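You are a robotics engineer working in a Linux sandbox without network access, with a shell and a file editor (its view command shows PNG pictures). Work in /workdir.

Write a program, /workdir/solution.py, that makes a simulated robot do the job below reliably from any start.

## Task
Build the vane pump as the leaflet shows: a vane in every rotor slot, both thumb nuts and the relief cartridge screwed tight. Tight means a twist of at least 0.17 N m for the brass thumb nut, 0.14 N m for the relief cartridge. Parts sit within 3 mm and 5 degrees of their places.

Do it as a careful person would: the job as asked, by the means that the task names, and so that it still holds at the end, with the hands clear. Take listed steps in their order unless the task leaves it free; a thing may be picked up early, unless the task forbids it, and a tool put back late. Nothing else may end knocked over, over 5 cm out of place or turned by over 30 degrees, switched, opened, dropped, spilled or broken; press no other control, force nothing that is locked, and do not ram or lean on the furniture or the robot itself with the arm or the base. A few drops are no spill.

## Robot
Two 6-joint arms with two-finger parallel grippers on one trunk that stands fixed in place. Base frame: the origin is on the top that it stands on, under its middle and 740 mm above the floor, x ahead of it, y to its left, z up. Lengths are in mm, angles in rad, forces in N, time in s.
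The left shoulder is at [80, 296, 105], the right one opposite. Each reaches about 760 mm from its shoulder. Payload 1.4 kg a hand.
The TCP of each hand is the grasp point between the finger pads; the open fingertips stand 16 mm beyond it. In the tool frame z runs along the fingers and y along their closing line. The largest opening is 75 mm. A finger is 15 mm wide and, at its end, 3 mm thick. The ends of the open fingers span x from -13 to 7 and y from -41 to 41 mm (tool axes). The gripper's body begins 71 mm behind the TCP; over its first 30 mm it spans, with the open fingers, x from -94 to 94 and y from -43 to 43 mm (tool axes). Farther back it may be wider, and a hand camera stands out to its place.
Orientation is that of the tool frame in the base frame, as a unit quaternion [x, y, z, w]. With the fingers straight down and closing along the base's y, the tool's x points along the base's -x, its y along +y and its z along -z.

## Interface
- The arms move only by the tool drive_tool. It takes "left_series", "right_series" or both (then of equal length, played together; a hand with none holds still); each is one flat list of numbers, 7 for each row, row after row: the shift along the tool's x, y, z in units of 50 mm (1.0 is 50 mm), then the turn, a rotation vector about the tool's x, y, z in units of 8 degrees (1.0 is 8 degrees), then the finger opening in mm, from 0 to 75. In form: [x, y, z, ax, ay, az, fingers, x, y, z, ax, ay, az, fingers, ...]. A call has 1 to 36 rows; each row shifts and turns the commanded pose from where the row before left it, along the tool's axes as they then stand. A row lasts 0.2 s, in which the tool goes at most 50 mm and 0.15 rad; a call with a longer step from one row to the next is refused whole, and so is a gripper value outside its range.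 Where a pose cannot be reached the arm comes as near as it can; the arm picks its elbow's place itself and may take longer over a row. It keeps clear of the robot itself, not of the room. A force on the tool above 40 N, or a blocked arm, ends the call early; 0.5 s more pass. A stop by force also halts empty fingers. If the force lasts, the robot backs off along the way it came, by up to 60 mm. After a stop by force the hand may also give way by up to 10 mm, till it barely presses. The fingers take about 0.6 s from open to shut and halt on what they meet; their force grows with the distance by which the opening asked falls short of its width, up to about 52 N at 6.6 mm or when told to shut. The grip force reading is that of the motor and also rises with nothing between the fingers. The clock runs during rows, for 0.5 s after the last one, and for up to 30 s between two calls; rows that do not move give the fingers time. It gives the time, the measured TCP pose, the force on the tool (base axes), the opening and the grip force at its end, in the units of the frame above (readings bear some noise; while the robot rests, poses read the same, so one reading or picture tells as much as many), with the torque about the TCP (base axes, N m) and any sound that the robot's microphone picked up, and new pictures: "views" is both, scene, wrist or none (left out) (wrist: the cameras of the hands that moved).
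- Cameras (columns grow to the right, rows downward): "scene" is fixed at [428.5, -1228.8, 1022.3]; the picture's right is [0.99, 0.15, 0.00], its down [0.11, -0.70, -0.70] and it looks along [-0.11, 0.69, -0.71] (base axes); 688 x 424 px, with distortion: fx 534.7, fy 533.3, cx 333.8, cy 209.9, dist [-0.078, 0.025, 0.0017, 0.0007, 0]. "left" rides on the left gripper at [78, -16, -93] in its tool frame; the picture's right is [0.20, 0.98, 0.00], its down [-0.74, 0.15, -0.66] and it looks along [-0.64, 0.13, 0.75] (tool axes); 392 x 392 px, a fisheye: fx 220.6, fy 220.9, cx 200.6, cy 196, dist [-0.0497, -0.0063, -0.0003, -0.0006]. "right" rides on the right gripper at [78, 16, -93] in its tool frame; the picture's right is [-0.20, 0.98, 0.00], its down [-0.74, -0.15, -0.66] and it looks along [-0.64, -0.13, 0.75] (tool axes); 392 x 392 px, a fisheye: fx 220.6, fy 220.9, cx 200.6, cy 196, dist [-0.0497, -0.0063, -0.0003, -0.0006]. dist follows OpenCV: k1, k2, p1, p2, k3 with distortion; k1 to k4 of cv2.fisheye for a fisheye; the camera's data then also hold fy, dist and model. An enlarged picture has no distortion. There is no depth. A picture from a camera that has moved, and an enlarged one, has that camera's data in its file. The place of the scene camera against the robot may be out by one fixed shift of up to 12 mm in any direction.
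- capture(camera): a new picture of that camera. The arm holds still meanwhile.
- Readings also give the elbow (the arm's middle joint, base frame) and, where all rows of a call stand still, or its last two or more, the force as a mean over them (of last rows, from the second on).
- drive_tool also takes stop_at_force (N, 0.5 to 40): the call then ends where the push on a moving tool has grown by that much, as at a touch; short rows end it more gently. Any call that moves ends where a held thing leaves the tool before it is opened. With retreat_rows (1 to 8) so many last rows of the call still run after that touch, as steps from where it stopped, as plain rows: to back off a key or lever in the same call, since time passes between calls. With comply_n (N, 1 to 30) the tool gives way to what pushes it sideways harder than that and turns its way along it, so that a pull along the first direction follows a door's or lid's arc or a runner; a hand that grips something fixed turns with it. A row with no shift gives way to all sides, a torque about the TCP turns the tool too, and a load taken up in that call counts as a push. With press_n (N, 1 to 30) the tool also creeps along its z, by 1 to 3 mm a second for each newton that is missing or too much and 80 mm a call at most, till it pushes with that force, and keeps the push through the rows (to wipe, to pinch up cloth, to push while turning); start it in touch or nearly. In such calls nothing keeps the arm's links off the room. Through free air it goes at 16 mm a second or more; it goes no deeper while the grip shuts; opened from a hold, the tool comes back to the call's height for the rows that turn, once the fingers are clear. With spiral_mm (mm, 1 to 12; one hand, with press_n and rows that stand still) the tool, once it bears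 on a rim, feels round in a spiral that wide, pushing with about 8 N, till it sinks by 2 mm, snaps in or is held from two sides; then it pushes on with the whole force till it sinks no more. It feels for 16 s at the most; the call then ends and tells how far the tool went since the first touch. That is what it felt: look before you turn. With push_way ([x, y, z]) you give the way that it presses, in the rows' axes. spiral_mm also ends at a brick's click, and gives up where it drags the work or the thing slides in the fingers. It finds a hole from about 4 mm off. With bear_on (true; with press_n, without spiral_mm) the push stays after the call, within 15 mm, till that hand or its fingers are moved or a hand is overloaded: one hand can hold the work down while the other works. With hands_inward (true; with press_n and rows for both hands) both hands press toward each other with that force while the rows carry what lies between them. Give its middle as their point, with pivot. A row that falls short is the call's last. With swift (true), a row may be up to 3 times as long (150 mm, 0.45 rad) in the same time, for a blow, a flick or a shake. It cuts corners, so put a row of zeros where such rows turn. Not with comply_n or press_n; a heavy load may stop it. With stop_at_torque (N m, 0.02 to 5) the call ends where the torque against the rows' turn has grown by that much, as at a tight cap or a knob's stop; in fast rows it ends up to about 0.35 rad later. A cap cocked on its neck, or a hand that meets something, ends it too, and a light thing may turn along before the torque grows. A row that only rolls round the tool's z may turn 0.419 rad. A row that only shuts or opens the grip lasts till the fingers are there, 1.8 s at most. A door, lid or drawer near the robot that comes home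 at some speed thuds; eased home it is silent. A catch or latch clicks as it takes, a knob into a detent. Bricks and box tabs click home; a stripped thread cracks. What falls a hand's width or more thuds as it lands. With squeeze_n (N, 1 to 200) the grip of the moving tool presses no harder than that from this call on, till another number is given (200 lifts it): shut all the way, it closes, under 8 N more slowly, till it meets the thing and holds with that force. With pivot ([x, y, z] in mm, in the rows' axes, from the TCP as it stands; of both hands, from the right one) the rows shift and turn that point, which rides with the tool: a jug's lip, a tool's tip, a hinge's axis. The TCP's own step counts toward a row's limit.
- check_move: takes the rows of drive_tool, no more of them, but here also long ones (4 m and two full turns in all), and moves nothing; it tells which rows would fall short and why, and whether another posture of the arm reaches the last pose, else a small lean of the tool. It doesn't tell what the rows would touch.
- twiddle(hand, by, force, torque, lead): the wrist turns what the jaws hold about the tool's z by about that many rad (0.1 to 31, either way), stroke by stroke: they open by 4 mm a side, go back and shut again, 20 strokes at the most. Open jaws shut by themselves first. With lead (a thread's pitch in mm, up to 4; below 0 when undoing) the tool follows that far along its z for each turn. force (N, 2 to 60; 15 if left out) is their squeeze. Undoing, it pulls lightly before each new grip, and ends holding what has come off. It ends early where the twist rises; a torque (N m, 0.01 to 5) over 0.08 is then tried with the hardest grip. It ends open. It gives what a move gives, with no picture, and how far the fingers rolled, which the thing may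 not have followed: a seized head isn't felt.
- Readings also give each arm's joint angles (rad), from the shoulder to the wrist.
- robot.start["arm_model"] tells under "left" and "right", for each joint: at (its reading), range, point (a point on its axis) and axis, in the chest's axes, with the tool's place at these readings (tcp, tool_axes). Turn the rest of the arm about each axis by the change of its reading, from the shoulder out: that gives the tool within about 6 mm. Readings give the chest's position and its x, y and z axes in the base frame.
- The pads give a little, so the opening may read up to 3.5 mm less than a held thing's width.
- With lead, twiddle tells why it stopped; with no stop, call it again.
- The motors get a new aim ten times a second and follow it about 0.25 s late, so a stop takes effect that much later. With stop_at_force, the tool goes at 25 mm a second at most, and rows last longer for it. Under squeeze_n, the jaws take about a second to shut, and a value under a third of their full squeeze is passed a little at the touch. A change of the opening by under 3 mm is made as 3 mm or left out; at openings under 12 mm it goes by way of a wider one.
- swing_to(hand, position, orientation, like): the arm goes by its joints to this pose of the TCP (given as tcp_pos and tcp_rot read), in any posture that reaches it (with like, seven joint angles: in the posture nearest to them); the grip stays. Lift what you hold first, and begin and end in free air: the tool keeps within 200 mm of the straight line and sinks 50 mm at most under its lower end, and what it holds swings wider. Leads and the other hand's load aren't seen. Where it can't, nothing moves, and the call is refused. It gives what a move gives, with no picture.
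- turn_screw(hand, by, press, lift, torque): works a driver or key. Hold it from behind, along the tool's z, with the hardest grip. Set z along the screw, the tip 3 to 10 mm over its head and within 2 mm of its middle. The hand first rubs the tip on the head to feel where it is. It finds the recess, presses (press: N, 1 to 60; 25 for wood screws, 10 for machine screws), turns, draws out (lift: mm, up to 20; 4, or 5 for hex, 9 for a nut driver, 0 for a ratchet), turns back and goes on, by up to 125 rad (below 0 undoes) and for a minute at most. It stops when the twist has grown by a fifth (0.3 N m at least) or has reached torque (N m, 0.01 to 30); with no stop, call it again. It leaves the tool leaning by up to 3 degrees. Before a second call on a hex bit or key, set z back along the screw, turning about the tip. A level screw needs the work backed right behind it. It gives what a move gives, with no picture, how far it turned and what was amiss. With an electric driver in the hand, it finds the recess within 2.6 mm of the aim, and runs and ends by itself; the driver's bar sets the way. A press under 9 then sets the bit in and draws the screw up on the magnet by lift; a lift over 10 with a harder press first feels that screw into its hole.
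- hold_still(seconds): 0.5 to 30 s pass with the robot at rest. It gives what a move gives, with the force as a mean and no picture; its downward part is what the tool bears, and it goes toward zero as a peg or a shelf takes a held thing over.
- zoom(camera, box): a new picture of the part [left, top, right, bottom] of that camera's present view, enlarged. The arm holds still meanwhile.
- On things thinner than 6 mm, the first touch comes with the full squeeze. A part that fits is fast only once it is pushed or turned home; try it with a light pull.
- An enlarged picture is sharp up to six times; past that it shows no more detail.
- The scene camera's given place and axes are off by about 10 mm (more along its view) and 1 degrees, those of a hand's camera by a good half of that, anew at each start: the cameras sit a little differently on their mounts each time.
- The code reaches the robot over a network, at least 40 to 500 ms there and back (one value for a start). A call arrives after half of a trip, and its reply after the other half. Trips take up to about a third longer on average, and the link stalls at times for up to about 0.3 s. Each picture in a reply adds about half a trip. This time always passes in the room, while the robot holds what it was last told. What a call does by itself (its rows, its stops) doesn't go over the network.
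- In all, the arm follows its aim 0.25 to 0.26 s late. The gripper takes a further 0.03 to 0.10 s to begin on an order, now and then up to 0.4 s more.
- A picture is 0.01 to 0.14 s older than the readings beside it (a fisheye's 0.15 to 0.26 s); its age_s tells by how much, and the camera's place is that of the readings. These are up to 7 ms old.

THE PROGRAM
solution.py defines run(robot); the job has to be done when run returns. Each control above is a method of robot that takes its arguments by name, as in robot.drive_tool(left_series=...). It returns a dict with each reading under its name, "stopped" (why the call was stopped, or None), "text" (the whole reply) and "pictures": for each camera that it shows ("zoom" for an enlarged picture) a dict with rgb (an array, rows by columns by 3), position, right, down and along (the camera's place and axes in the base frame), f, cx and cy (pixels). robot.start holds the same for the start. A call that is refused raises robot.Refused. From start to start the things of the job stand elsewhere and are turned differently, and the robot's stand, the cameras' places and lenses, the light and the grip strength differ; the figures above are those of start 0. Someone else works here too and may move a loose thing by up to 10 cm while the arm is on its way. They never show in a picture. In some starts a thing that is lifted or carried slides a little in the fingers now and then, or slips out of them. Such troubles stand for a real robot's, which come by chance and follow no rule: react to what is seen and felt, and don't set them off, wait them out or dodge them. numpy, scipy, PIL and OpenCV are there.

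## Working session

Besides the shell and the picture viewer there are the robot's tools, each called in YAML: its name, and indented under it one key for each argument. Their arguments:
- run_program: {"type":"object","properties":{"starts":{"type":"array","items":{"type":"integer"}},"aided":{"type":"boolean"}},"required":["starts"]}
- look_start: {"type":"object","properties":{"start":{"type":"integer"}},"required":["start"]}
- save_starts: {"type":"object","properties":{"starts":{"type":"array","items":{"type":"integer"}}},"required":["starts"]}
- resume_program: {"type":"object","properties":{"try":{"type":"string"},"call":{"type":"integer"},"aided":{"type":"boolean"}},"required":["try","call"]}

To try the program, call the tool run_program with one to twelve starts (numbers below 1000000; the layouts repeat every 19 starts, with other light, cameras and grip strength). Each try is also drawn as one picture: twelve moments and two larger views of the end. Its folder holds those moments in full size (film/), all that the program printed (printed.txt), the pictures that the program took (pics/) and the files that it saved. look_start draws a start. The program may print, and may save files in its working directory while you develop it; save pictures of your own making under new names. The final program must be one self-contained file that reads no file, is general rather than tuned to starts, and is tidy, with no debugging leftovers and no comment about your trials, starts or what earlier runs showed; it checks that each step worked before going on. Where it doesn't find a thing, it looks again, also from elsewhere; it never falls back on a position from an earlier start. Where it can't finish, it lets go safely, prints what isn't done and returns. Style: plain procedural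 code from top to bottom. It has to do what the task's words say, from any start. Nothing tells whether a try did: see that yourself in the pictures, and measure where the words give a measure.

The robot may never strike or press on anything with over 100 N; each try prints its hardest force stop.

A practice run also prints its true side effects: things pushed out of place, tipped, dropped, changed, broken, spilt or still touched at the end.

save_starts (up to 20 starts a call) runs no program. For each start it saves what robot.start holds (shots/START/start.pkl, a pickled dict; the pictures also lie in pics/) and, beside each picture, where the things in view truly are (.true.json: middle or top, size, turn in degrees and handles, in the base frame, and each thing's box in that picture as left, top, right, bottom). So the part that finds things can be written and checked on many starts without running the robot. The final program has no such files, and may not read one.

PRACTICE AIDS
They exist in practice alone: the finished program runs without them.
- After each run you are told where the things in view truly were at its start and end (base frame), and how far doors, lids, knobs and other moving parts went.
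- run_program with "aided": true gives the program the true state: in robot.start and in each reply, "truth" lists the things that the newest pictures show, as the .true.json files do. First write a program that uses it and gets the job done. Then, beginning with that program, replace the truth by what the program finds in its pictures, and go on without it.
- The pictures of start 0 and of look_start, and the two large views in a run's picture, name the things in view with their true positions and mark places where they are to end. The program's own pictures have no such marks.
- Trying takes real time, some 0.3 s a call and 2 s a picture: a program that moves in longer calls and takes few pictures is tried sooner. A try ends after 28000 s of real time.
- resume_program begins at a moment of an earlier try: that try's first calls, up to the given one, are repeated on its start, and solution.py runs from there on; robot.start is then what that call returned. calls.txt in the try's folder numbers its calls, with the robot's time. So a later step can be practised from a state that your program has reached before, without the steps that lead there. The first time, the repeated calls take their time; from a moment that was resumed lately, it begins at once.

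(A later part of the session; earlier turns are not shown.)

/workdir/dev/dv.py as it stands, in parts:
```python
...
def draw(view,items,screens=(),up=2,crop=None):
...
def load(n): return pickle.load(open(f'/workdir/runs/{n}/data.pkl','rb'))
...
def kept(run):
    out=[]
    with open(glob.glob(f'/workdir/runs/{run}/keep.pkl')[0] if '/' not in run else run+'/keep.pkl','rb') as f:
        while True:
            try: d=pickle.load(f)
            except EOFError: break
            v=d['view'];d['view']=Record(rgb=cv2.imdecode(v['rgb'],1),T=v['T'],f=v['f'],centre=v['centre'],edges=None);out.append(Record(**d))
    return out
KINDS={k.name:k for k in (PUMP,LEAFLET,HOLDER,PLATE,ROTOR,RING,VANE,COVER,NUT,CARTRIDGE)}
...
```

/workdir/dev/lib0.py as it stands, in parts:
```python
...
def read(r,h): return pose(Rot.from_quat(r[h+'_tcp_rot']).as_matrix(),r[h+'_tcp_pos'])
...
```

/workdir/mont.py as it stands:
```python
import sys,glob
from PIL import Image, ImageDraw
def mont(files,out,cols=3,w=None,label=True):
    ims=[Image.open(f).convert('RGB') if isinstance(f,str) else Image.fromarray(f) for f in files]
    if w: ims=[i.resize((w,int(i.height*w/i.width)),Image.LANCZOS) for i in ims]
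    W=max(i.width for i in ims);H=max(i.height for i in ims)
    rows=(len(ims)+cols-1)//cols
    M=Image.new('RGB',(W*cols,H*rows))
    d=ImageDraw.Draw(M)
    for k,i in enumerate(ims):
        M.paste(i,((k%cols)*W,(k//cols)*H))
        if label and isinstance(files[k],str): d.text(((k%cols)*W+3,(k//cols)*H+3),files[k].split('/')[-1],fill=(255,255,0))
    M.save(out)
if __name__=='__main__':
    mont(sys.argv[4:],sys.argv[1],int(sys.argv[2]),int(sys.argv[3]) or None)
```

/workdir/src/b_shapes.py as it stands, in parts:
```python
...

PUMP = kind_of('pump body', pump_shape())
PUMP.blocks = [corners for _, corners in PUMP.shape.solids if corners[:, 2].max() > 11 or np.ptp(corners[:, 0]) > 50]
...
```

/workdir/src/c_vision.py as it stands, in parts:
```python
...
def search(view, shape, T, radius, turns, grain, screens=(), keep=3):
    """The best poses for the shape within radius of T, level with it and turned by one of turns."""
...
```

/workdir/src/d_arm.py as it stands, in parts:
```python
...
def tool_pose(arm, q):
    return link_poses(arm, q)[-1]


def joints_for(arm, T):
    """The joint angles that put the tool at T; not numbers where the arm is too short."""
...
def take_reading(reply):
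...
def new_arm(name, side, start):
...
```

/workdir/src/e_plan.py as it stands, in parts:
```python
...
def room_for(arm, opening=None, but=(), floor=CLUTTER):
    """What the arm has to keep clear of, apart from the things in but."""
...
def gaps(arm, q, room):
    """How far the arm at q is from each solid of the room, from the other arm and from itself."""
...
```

```bash
cd /workdir; cat > dev/t19.py <<'E'
exec(open('/workdir/dev/dv.py').read())
import re
st=pickle.load(open('/workdir/shots/1/start.pkl','rb'))
world.things=[];world.belief=np.zeros(21);world.arms=[new_arm('left',1,st),new_arm('right',-1,st)];take_reading(st)
L,R=world.arms
o=pickle.load(open('runs/014_start1/probe.pkl','rb'))
for P,t,Lq in o:
    L.read=Lq
    m=re.search(r'\(row (\d+): ([^;]*);',t)
    if not m: print('ok',P[-1][:3,3]);continue
    k=int(m.group(1))-2
    if k<1: print('first',m.group(2),P[0][:3,3]);continue
    q=joints_for(R,P[k])
    if np.isnan(q[0]) or 'joint' in m.group(2): continue
    g=gaps(R,q,room_for(R,75,floor=0))
    print(m.group(2)[19:],P[k][:3,3].round(),'r %.0f'%norm(P[k][:2,3]),q,'mast %.0f base %.0f other %.0f self %.0f'%(g[1],g[3],g[-2],g[-1]))
E
python dev/t19.py
```

```text
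the robot's body [54. 14. 50.] r 56 [ 1.45  0.21  1.89  1.04 -0.   -1.42] mast -57 base 89 other 162 self 181
the robot's body [ 67.  11. 110.] r 68 [ 1.57  0.04  1.84  0.97 -0.01  0.13] mast -40 base 90 other 157 self 115
first the arm would meet the robot's body [101.92 206.19  20.  ]
first the arm would meet the robot's body [ 106.25 -203.99   20.  ]
the robot's body [ 55. -49.  50.] r 74 [ 1.42 -0.03  2.15  1.01 -0.   -1.43] mast -43 base 90 other 224 self 124
first the arm would meet the robot's body [  74.79 -217.5    20.  ]
the robot's body [ 79.  15. 110.] r 80 [1.65 0.16 1.72 1.27 0.   1.55] mast -63 base 89 other 164 self 177
first the arm would meet the other arm [ 73.74 217.86  50.  ]
ok [ 49.35  26.47 110.  ]
the robot's body [ 67. -13. 110.] r 68 [ 1.75 -0.35  2.28  0.72 -0.1   1.3 ] mast -54 base 87 other 207 self 142
the robot's body [ 58. -36. 110.] r 68 [ 1.48 -0.16  2.04  0.97  0.03 -0.51] mast -28 base 89 other 202 self 113
the robot's body [85. 11. 50.] r 86 [ 1.44  0.34  1.72  1.08 -0.   -0.32] mast -12 base 87 other 125 self 133
ok [ 34.55 -44.07 110.  ]
the robot's body [ 75. -54.  50.] r 92 [ 1.49  0.11  2.01  1.02 -0.   -0.14] mast -17 base 89 other 188 self 80
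the robot's body [ 62. -28. 110.] r 68 [ 1.41  0.04  1.84  1.26 -0.   -1.24] mast -49 base 90 other 204 self 144
the robot's body [ 62.   5. 110.] r 62 [1.64 0.27 1.58 1.29 0.   0.51] mast -59 base 88 other 130 self 109
ok [ 29.24 -47.76 110.  ]
first the arm would meet the robot's body [  62.84 -221.25   50.  ]
the robot's body [ 87. -29.  50.] r 92 [ 1.47 -0.24  2.37  0.51  0.   -0.  ] mast -12 base 65 other 214 self 69
the robot's body [ 86. -33. 110.] r 92 [ 1.68 -0.28  2.18  0.96 -0.06  1.49] mast -42 base 88 other 227 self 133
the robot's body [126. -20.  50.] r 128 [ 1.48 -0.06  2.2   0.7  -0.04  0.84] mast -25 base 90 other 187 self 123
the robot's body [124. -52.  20.] r 134 [ 1.44 -0.11  2.36  0.59 -0.04  0.6 ] mast -11 base 54 other 215 self 77
the robot's body [ 34.  66. 110.] r 74 [ 1.49 -0.06  2.07  0.64  0.07 -1.52] mast -56 base 90 other 130 self 198
the robot's body [ 98. 124.  20.] r 158 [ 1.61  0.29  2.04  0.31 -0.06  1.44] mast -50 base 88 other 82 self 224
first the arm would meet the robot's body [  90.03 -211.65   50.  ]
first the arm would meet the other arm [162.72 162.55  20.  ]
the robot's body [123. 109.  20.] r 164 [ 1.33  0.31  1.96  0.38  0.04 -0.72] mast -15 base 87 other 101 self 229
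the robot's body [116.  -4.  50.] r 116 [1.53 0.18 1.93 1.03 0.   1.32] mast -35 base 89 other 169 self 171
first joint 4 at its end (1 is at the shoulder) [  20.28 -229.1   110.  ]
the robot's body [121.  82.  20.] r 146 [ 1.54  0.29  1.96  0.59 -0.04  1.34] mast -28 base 88 other 107 self 214
first the arm would meet the robot's body [  37.2  -226.97   50.  ]
the robot's body [106. -72.  20.] r 128 [ 1.56 -0.05  2.3   0.89  0.    1.4 ] mast -26 base 73 other 241 self 108
ok [ 55.97   1.71 110.  ]
the robot's body [ 62. -59. 110.] r 86 [ 1.6  -0.23  2.08  0.99 -0.01  0.15] mast -46 base 88 other 225 self 60
the robot's body [103.  95.  20.] r 140 [ 1.39  0.4   1.77  0.67  0.02 -0.65] mast -30 base 86 other 84 self 218
the robot's body [ 96. -41.  50.] r 104 [ 1.52 -0.3   2.42  0.52 -0.04  0.36] mast -27 base 58 other 226 self 59
the robot's body [109.  13.  20.] r 110 [ 1.25 -0.06  2.42  0.3   0.08 -1.06] mast -37 base 90 other 190 self 161
the robot's body [ 57. -25.  20.] r 62 [ 1.36 -0.28  2.62  0.31  0.11 -1.36] mast -17 base 88 other 224 self 109
first the arm would meet the robot's body [  -0.08 -230.     20.  ]
the robot's body [88. 27. 50.] r 92 [1.56 0.38 1.67 1.09 0.   0.61] mast -36 base 86 other 110 self 139
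first the arm would meet the robot's body [  32.83 -227.64   50.  ]
the robot's body [132. -24.  50.] r 134 [ 1.47 -0.23  2.4   0.48 -0.07  0.8 ] mast -16 base 86 other 210 self 105
the robot's body [ 66. -56. 110.] r 86 [ 1.71 -0.04  1.92  1.26  0.    1.08] mast -67 base 90 other 218 self 123
first the arm would meet the robot's body [132.7  187.86  20.  ]
first the arm would meet the robot's body [133.36 187.39  20.  ]
first the arm would meet the other arm [ 87.74 212.61  50.  ]
the robot's body [ 102. -205.  110.] r 229 [ 0.82 -0.58  2.29  1.43 -0.   -0.89] mast 109 base 72 other 377 self -2
the robot's body [ 155. -224.   20.] r 272 [ 0.86 -0.38  2.56  0.97  0.    0.54] mast 127 base 7 other 352 self -17
the robot's body [ 147. -357.  110.] r 386 [-0.21 -0.61  2.31  1.44  0.    1.02] mast 172 base 72 other 455 self -3
the robot's body [ 200. -240.   50.] r 313 [ 0.46 -0.26  2.35  1.05  0.    0.21] mast 194 base 65 other 370 self -6
the robot's body [ 145. -348.  110.] r 377 [-0.49 -0.51  2.26  1.39  0.    0.05] mast 148 base 72 other 429 self -18
the robot's body [ 151. -390.   50.] r 418 [-0.44 -0.54  2.52  1.17  0.    1.3 ] mast 150 base 17 other 432 self 3
the robot's body [ 160. -254.   50.] r 300 [ 0.68 -0.5   2.5   1.15  0.    0.67] mast 155 base 19 other 384 self -0
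first the arm would meet the robot's body [ 92.45 -42.03  20.  ]
the robot's body [ 144. -317.  110.] r 348 [-0.   -0.59  2.3   1.43  0.    0.39] mast 199 base 72 other 454 self -16
the robot's body [ 198. -377.   20.] r 426 [-0.45 -0.19  2.42  0.91  0.    0.21] mast 187 base 65 other 468 self -12
the robot's body [ 151. -250.  110.] r 292 [ 0.12 -0.62  2.31  1.45 -0.   -1.07] mast 136 base 72 other 385 self -3
the robot's body [ 149. -277.  110.] r 315 [ 0.51 -0.58  2.29  1.43  0.    0.57] mast 179 base 72 other 397 self -4
the robot's body [ 148. -355.  110.] r 385 [-0.94 -0.62  2.31  1.45 -0.   -1.1 ] mast 91 base 72 other 373 self -3
the robot's body [ 144. -211.   50.] r 255 [ 0.49 -0.52  2.51  1.16 -0.   -1.08] mast 103 base 17 other 368 self -3
ok [ 145.99 -301.06  110.  ]
the robot's body [  88. -206.  110.] r 224 [ 1.55 -0.57  2.29  1.42  0.    0.63] mast 72 base 72 other 343 self -1
the robot's body [ 104. -148.   20.] r 181 [ 1.03 -0.33  2.52  0.95 -0.   -1.19] mast 48 base 5 other 326 self 36
the robot's body [ 139. -385.   20.] r 409 [-0.51 -0.49  2.61  1.02  0.    0.94] mast 149 base 11 other 430 self 1
the robot's body [ 147. -243.  110.] r 283 [ 0.27 -0.57  2.29  1.42 -0.   -0.83] mast 134 base 72 other 403 self -1
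the robot's body [ 127. -246.   50.] r 276 [ 0.48 -0.58  2.53  1.19 -0.   -0.41] mast 161 base 18 other 413 self -7
the robot's body [ 173. -189.   20.] r 256 [ 0.78 -0.18  2.42  0.9   0.    0.02] mast 147 base 44 other 324 self -9
the robot's body [ 129. -199.   50.] r 237 [ 0.65 -0.52  2.51  1.16 -0.   -1.06] mast 93 base 12 other 366 self -3
the robot's body [ 159. -252.   20.] r 298 [ 0.73 -0.48  2.61  1.01  0.    0.77] mast 147 base 10 other 380 self 2
the robot's body [ 179. -273.   20.] r 327 [ 0.58 -0.54  2.64  1.05  0.    1.31] mast 171 base 27 other 402 self 2
the robot's body [ 154. -357.   20.] r 389 [-0.27 -0.48  2.61  1.01  0.    0.75] mast 173 base 24 other 454 self 0
the robot's body [ 162. -279.  110.] r 323 [ 0.5  -0.56  2.29  1.42  0.    0.77] mast 178 base 72 other 399 self 0
the robot's body [ 151. -249.  110.] r 292 [ 0.88 -0.61  2.31  1.45  0.    1.03] mast 139 base 72 other 370 self -3
the robot's body [ 138. -386.   50.] r 410 [-0.55 -0.51  2.5   1.15  0.    0.85] mast 144 base 20 other 424 self -3
the robot's body [ 188. -306.   50.] r 359 [ 0.3  -0.55  2.52  1.17  0.    1.34] mast 201 base 44 other 429 self 4
the robot's body [ 152. -171.   20.] r 229 [ 0.94 -0.18  2.42  0.9  -0.   -0.04] mast 120 base 44 other 306 self -6
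the other arm [243. 280.  20.] r 371 [ 1.18  0.93  1.04  0.57  0.05 -1.34] mast 70 base 69 other -1 self 267
the other arm [286. 220. 110.] r 361 [ 1.23  0.76  0.95  0.84 -0.04  0.92] mast 56 base 75 other -53 self 253
the other arm [300. 210. 110.] r 366 [ 1.21  0.74  0.99  0.82 -0.04  0.95] mast 63 base 76 other -43 self 253
the other arm [214. 240.  20.] r 321 [ 1.25  0.81  1.19  0.54  0.02 -0.44] mast 51 base 73 other 11 self 262
the other arm [243. 270.  50.] r 363 [ 1.18  0.87  1.02  0.65  0.05 -1.25] mast 71 base 71 other -0 self 263
the other arm [241. 280.  50.] r 369 [ 1.18  0.85  1.09  0.6   0.05 -1.63] mast 69 base 72 other 6 self 263
ok [291.66 290.    20.  ]
the other arm [286. 220. 110.] r 360 [ 1.24  0.74  0.99  0.81 -0.04  1.03] mast 55 base 76 other -48 self 253
the other arm [327. 220. 110.] r 394 [ 1.19  0.74  1.05  0.76 -0.05  1.54] mast 69 base 76 other -29 self 254
the other arm [256. 250.  50.] r 358 [ 1.32  0.79  1.18  0.58 -0.05  1.33] mast 35 base 74 other 15 self 260
the other arm [251. 250. 110.] r 355 [ 1.32  0.8   0.9   0.84 -0.05  1.17] mast 34 base 74 other -35 self 254
the other arm [285. 220. 110.] r 360 [ 1.23  0.77  0.92  0.85 -0.04  0.85] mast 57 base 75 other -54 self 249
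ok [265.6 290.   20. ]
the other arm [239. 240. 110.] r 338 [ 1.24  0.89  0.68  0.98  0.   -0.08] mast 53 base 70 other -61 self 215
the other arm [244. 230.  20.] r 336 [ 1.21  0.82  1.17  0.56  0.01 -0.24] mast 61 base 73 other 10 self 262
the other arm [268. 250. 110.] r 366 [ 1.3   0.78  0.95  0.81 -0.05  1.4 ] mast 40 base 74 other -35 self 255
the other arm [283. 230.  20.] r 364 [ 1.25  0.81  1.23  0.5  -0.04  1.04] mast 51 base 73 other 17 self 263
ok [314.52 290.    50.  ]
the other arm [287. 220.  50.] r 361 [ 1.18  0.83  1.02  0.69 -0.01  0.22] mast 70 base 73 other -5 self 247
the other arm [304. 210. 110.] r 369 [ 1.2   0.74  1.    0.81 -0.04  1.  ] mast 64 base 76 other -43 self 253
the other arm [206. 250.  20.] r 324 [ 1.38  0.81  1.21  0.52 -0.04  0.81] mast 19 base 73 other -15 self 262
the other arm [246. 210.  50.] r 323 [ 1.25  0.71  1.23  0.6  -0.02  0.28] mast 53 base 77 other -3 self 252
the other arm [199. 250.  20.] r 320 [ 1.26  0.81  1.2   0.53  0.03 -0.7 ] mast 48 base 73 other 12 self 262
the other arm [209. 260. 110.] r 333 [ 1.39  0.78  0.93  0.83 -0.05  1.17] mast 14 base 74 other -17 self 254
the other arm [265. 250.  20.] r 364 [ 1.3   0.83  1.21  0.5  -0.05  1.29] mast 38 base 72 other 20 self 264
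the other arm [193. 230.  50.] r 300 [ 1.38  0.7   1.26  0.58 -0.03  0.62] mast 15 base 77 other 1 self 257
the other arm [229. 220.  50.] r 318 [ 1.31  0.71  1.24  0.59 -0.03  0.55] mast 36 base 77 other -4 self 257
the other arm [234. 240.  20.] r 335 [ 1.21  0.83  1.16  0.55  0.03 -0.54] mast 62 base 73 other 10 self 263
```

```bash
cd /workdir; cat > dev/t18.py <<'E'
exec(open('/workdir/dev/dv.py').read())
d=load('013_start17')
st=pickle.load(open('/workdir/shots/17/start.pkl','rb'))
world.things=[];world.belief=np.zeros(21);world.arms=[new_arm('left',1,st),new_arm('right',-1,st)];take_reading(st)
L,R=world.arms
for r in d['rec']:
    if r['h']=='left': L.read=r['r1']
    if 149<r['clock']<150:
        print(L.read)
        for q in r['aims']:
            g=gaps(R,q,room_for(R,75,floor=0))
            print(q,tool_pose(R,q)[:3,3],'mast %.0f base %.0f %.0f other %.0f self %.0f'%(g[1],g[2],g[3],g[-2],g[-1]))
E
python dev/t18.py
```

```text
[-0.76 -0.41  1.83  1.41 -0.02  0.01]
[ 0.27  0.25  1.61  1.39  0.07 -0.61] [ 316.85 -190.54  115.3 ] mast 211 base 382 88 other 229 self 126
[ 0.27  0.2   1.62  1.39  0.07 -0.57] [ 311.82 -195.02  124.87] mast 210 base 385 89 other 232 self 119
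[ 0.27  0.12  1.65  1.39  0.05 -0.49] [ 303.48 -202.23  138.89] mast 207 base 402 89 other 240 self 108
[ 0.27  0.02  1.68  1.39  0.04 -0.4 ] [ 292.25 -211.7   154.98] mast 204 base 408 90 other 253 self 95
[ 0.27 -0.08  1.71  1.4   0.02 -0.3 ] [ 279.08 -222.6   170.79] mast 201 base 411 90 other 264 self 82
[ 0.27 -0.19  1.75  1.4   0.01 -0.19] [ 265.38 -233.78  184.48] mast 203 base 416 89 other 268 self 70
[ 0.27 -0.29  1.78  1.4  -0.01 -0.1 ] [ 252.76 -244.03  195.07] mast 202 base 425 88 other 275 self 60
[ 0.27 -0.37  1.8   1.41 -0.02 -0.02] [ 242.66 -252.22  202.31] mast 203 base 436 86 other 278 self 53
[ 0.27 -0.42  1.82  1.41 -0.03  0.02] [ 236.18 -257.47  206.44] mast 201 base 443 85 other 277 self 49
[ 0.28 -0.38  1.82  1.38 -0.   -0.02] [ 243.39 -247.69  200.92] mast 202 base 432 86 other 274 self 53
[ 0.3  -0.37  1.79  1.37  0.01 -0.06] [ 249.1  -238.06  205.62] mast 202 base 426 86 other 269 self 60
[ 0.34 -0.34  1.79  1.35  0.02 -0.13] [ 252.03 -223.72  201.97] mast 201 base 411 87 other 257 self 66
[ 0.39 -0.3   1.79  1.33  0.04 -0.22] [ 254.84 -203.79  196.92] mast 186 base 392 87 other 240 self 76
[ 0.45 -0.26  1.79  1.3   0.06 -0.34] [ 256.41 -178.66  190.51] mast 170 base 372 88 other 218 self 91
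[ 0.52 -0.21  1.78  1.26  0.08 -0.48] [ 255.55 -149.05  182.79] mast 149 base 351 89 other 193 self 110
[ 0.6  -0.15  1.78  1.22  0.11 -0.63] [ 251.2  -116.09  173.84] mast 125 base 325 89 other 165 self 132
[ 0.69 -0.09  1.78  1.18  0.14 -0.79] [242.65 -81.27 163.74] mast 103 base 296 90 other 137 self 155
[ 0.77 -0.02  1.78  1.14  0.17 -0.96] [229.68 -46.3  152.58] mast 83 base 263 90 other 104 self 174
[ 0.86  0.04  1.77  1.1   0.2  -1.12] [212.62 -12.89 140.55] mast 67 base 227 90 other 72 self 185
[ 0.95  0.1   1.77  1.05  0.22 -1.28] [192.39  17.44 127.92] mast 55 base 191 90 other 43 self 196
[ 1.03  0.16  1.77  1.01  0.25 -1.43] [170.33  43.58 115.12] mast 54 base 156 89 other 21 self 200
[ 1.1   0.21  1.77  0.98  0.27 -1.57] [148.03  64.93 102.68] mast 56 base 124 89 other 11 self 202
[ 1.16  0.26  1.76  0.95  0.3  -1.69] [127.16  81.39  91.23] mast 56 base 96 88 other 5 self 205
[ 1.21  0.29  1.76  0.92  0.31 -1.78] [109.23  93.27  81.45] mast 44 base 78 88 other 7 self 207
[ 1.25  0.32  1.76  0.9   0.32 -1.85] [ 95.51 101.14  73.95] mast 35 base 68 87 other 6 self 208
[ 1.27  0.34  1.76  0.89  0.33 -1.9 ] [ 86.9  105.56  69.24] mast 30 base 61 87 other 2 self 209
[ 1.27  0.34  1.76  0.89  0.33 -1.9 ] [ 86.9  105.56  69.24] mast 30 base 61 87 other 2 self 209
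```

```bash
cd /workdir; cat > dev/t18.py <<'E'
exec(open('/workdir/dev/dv.py').read())
np.set_printoptions(precision=1,suppress=True,linewidth=200)
d=load('013_start7')
for r in d['rec']:
    if 103<r['clock']<125 or 151<r['clock']<160 or 235<r['clock']<255:
        print('%.1f'%r['clock'],len(r['aims']),'cmd-r0',(r['aims'][-1]-r['r0'])*1000,'dcmd',(r['aims'][-1]-r['a0'])*1000,'moved',(r['r1']-r['r0'])*1000)
K=kept('013_start7')
ims=[]
for k in K:
    if k.n in (34,35,36,38,39,40):
        ims.append(draw(k.view,[(KINDS[k.tag.replace('held ','').replace('pump','pump body')].shape,k.T)],up=1))
mont(ims,'v/a.png',3)
E
python dev/t18.py
```

```text
105.6 3 cmd-r0 [  9.1 -33.6  42.5 -48.5  23.5  23.8] dcmd [ 16.4 -41.   43.5 -46.2  22.7  28.2] moved [  5.7  -1.4  28.7 -38.2   2.   13.3]
106.8 2 cmd-r0 [ -2.2 -27.    8.1   2.4  20.4   1.1] dcmd [-5.5  5.2 -5.7 12.7 -1.2 -9.4] moved [-1.2 -1.8  2.8 -1.   0.   0.2]
108.0 2 cmd-r0 [ -2.2 -26.    6.3   2.4  22.2   1.1] dcmd [-1.2 -0.8  0.9 -1.   1.8  0.2] moved [-0.   0.7 -0.1  0.5  0.   0. ]
109.2 2 cmd-r0 [ -2.2 -29.5   8.9   2.5  24.    1.1] dcmd [-0.  -2.9  2.5  0.5  1.8  0. ] moved [ 0.8 -0.6  0.4  0.2  0.   0.2]
110.4 2 cmd-r0 [-2.2 -8.8 -9.4 15.3 25.8  1.1] dcmd [  0.8  20.1 -17.9  13.    1.8   0.2] moved [-1.3  2.1 -0.1  2.   7.   0.3]
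111.6 2 cmd-r0 [-2.2 -8.8 -9.4 15.2 -8.2  1.1] dcmd [ -1.3   2.1  -0.    1.9 -27.1   0.3] moved [  0.3   0.7  -1.5   5.9 -11.   -0.3]
112.8 2 cmd-r0 [ -2.2  -8.7  -9.3 -10.2  24.3   1.2] dcmd [  0.3   0.7  -1.5 -19.5  21.5  -0.2] moved [ 1.8  0.1  0.4 -3.4 -0.  -0.8]
114.0 2 cmd-r0 [ -2.2  -8.8  -9.3   2.8  25.1 -18.2] dcmd [  1.8   0.    0.3   9.6   0.8 -20.2] moved [ -0.    0.8  -0.6   1.7   0.  -15. ]
115.2 2 cmd-r0 [-2.2 -8.8 -9.3  2.8 27.1 24.3] dcmd [-0.   0.8 -0.6  1.7  2.  27.5] moved [-1.3 -1.1  1.2 -2.1  7.  12.3]
117.0 2 cmd-r0 [ -2.2  -8.8  -9.3  -7.8 -10.    1.2] dcmd [ -1.3  -1.1   1.2 -12.7 -30.1 -10.9] moved [ -0.2   0.6  -1.5  -3.1 -12.    1.2]
118.2 2 cmd-r0 [ -2.2 -27.    6.4   2.5  23.2 -17.3] dcmd [ -0.2 -17.7  14.2   7.3  21.3 -17.3] moved [  1.2  -2.8   2.   -1.1   2.  -13.2]
119.5 2 cmd-r0 [-2.2 -8.8 -9.4 15.3 23.3 22.8] dcmd [  1.2  15.5 -13.8  11.6   2.   26.9] moved [-1.5  0.6 -0.5  1.9  7.  15.5]
121.7 4 cmd-r0 [-2.2 45.2 -9.4  2.6  6.6  1.1] dcmd [ -1.5  54.6  -0.5 -10.8  -9.7  -6.2] moved [ 0.2 39.   1.2  0.9 -2.  -0.2]
124.7 11 cmd-r0 [   4.6    8.4  187.1 -221.9   21.1  -19.3] dcmd [   7.     2.1  197.6 -223.6   12.6  -20.7] moved [   3.7   -1.2  180.9 -208.7    4.   -10.7]
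151.7 17 cmd-r0 [ 150.4 -610.1  839.7 -194.4  -10.9  -21.9] dcmd [ 157.7 -623.   845.  -206.6   -3.   -20.8] moved [ 145.6 -616.2  829.9 -190.8   -1.9  -12.6]
154.6 3 cmd-r0 [  6.6 -38.   55.9 -51.2  15.   17.9] dcmd [  1.8 -44.2  46.1 -47.6  23.9  27.2] moved [  5.7 -10.2  42.8 -41.6   4.    8.3]
156.9 4 cmd-r0 [-2.2 49.  -7.2  5.8 -1.9  1.8] dcmd [ -3.1  76.9 -20.3  15.5 -12.9  -7.8] moved [-1.2 38.   1.7 -1.8  0.   2.2]
158.7 5 cmd-r0 [-13.   -3.9  87.7 -98.1   9.7 -23.6] dcmd [ -12.1  -14.9   96.6 -105.7   11.6  -23.3] moved [ -5.5  -6.9  67.3 -80.4   3.  -16.5]
159.7 1 cmd-r0 [-2.2  0.6 -2.3 -0.6 -0.9  1.5] dcmd [  5.4  -2.4 -22.7  17.1  -7.6   8.6] moved [ 1.6  1.4 -1.8  4.4 -2.   0.4]
235.2 18 cmd-r0 [  342.4  -196.4   150.7    61.5    49.6 -1481.8] dcmd [  341.1  -175.6   164.4    57.1    39.5 -1492.9] moved [  342.5  -208.7   138.8    80.     40.  -1478.5]
238.0 3 cmd-r0 [-18.1 -26.2  58.7 -65.2 -15.6  17.6] dcmd [-18.  -38.6  46.8 -46.7 -25.3  20.9] moved [-13.1  -5.5  44.1 -47.6  -5.   10.1]
239.2 2 cmd-r0 [ -2.    0.7  -3.3 -12.9  15.    1.4] dcmd [  3.   21.4 -18.    4.7  25.7  -6.1] moved [ 1.5 -2.9  2.8 -7.9  5.   0.5]
240.4 2 cmd-r0 [-2.   0.7 -3.3 12.8 10.1  1.4] dcmd [ 1.5 -2.9  2.8 17.8  0.   0.5] moved [ 3.2 -0.2  0.5  8.8 -0.  -2.2]
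241.6 2 cmd-r0 [ -2.    0.7  -3.3 -16.5  11.5 -15.2] dcmd [  3.2  -0.2   0.5 -20.5   1.4 -18.8] moved [-1.1  1.  -0.6 -2.4  4.  -5.9]
242.8 2 cmd-r0 [ -2.    0.7  -3.3 -15.4 -16.3   1.4] dcmd [ -1.1   1.   -0.6  -1.3 -23.9  10.7] moved [-1.4 -0.2  0.2 -3.  -7.  -2.6]
244.7 2 cmd-r0 [ -2.  -18.1  -3.3  -1.2  14.8 -18.3] dcmd [ -1.4 -18.9   0.2  11.2  24.1 -22.4] moved [ 1.6 -5.2 -2.4  1.6  3.  -8.6]
245.8 2 cmd-r0 [-2.  22.5 -3.3 -1.2 15.  29.2] dcmd [ 1.6 35.3 -2.4  1.6  3.2 38.9] moved [-0.5  4.8  2.5 -1.2  4.  16.5]
247.1 2 cmd-r0 [ -2.    0.7  -3.3  -1.2  -0.9 -26.4] dcmd [ -0.5 -17.    2.5  -1.2 -11.9 -39.1] moved [ -2.2   1.   -1.3   2.3   0.  -15.8]
249.4 4 cmd-r0 [-2.  53.3 -3.3 -1.2 -0.9  1.4] dcmd [-2.2 53.6 -1.3  2.3  0.  11.9] moved [ 0.4 31.3  3.2 -2.4 -0.  -0.4]
250.8 3 cmd-r0 [  9.6  -0.1  55.7 -67.1 -18.9  27.7] dcmd [ 12.  -22.   62.1 -68.4 -18.   25.9] moved [  8.2  -5.   33.4 -38.4  -4.   14.8]
251.8 1 cmd-r0 [-2.   0.7 -3.3 -1.2 -0.9  1.4] dcmd [ -3.3  -4.2 -25.6  27.5  14.  -11.6] moved [-3.5 -0.7  0.   0.6  4.   2.5]
253.0 1 cmd-r0 [ 1.5  1.3 -3.3 -1.8 -4.9 -1.1] dcmd [0. 0. 0. 0. 0. 0.] moved [ 1.6 -0.2 -0.2  1.4 -2.  -2.6]
254.9 6 cmd-r0 [   5.1  -23.4 -153.1  153.9  -11.9   15.2] dcmd [   5.2  -24.9 -150.   157.1   -9.    13.7] moved [   1.1  -12.1 -127.2  144.3   -3.     3.9]
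```

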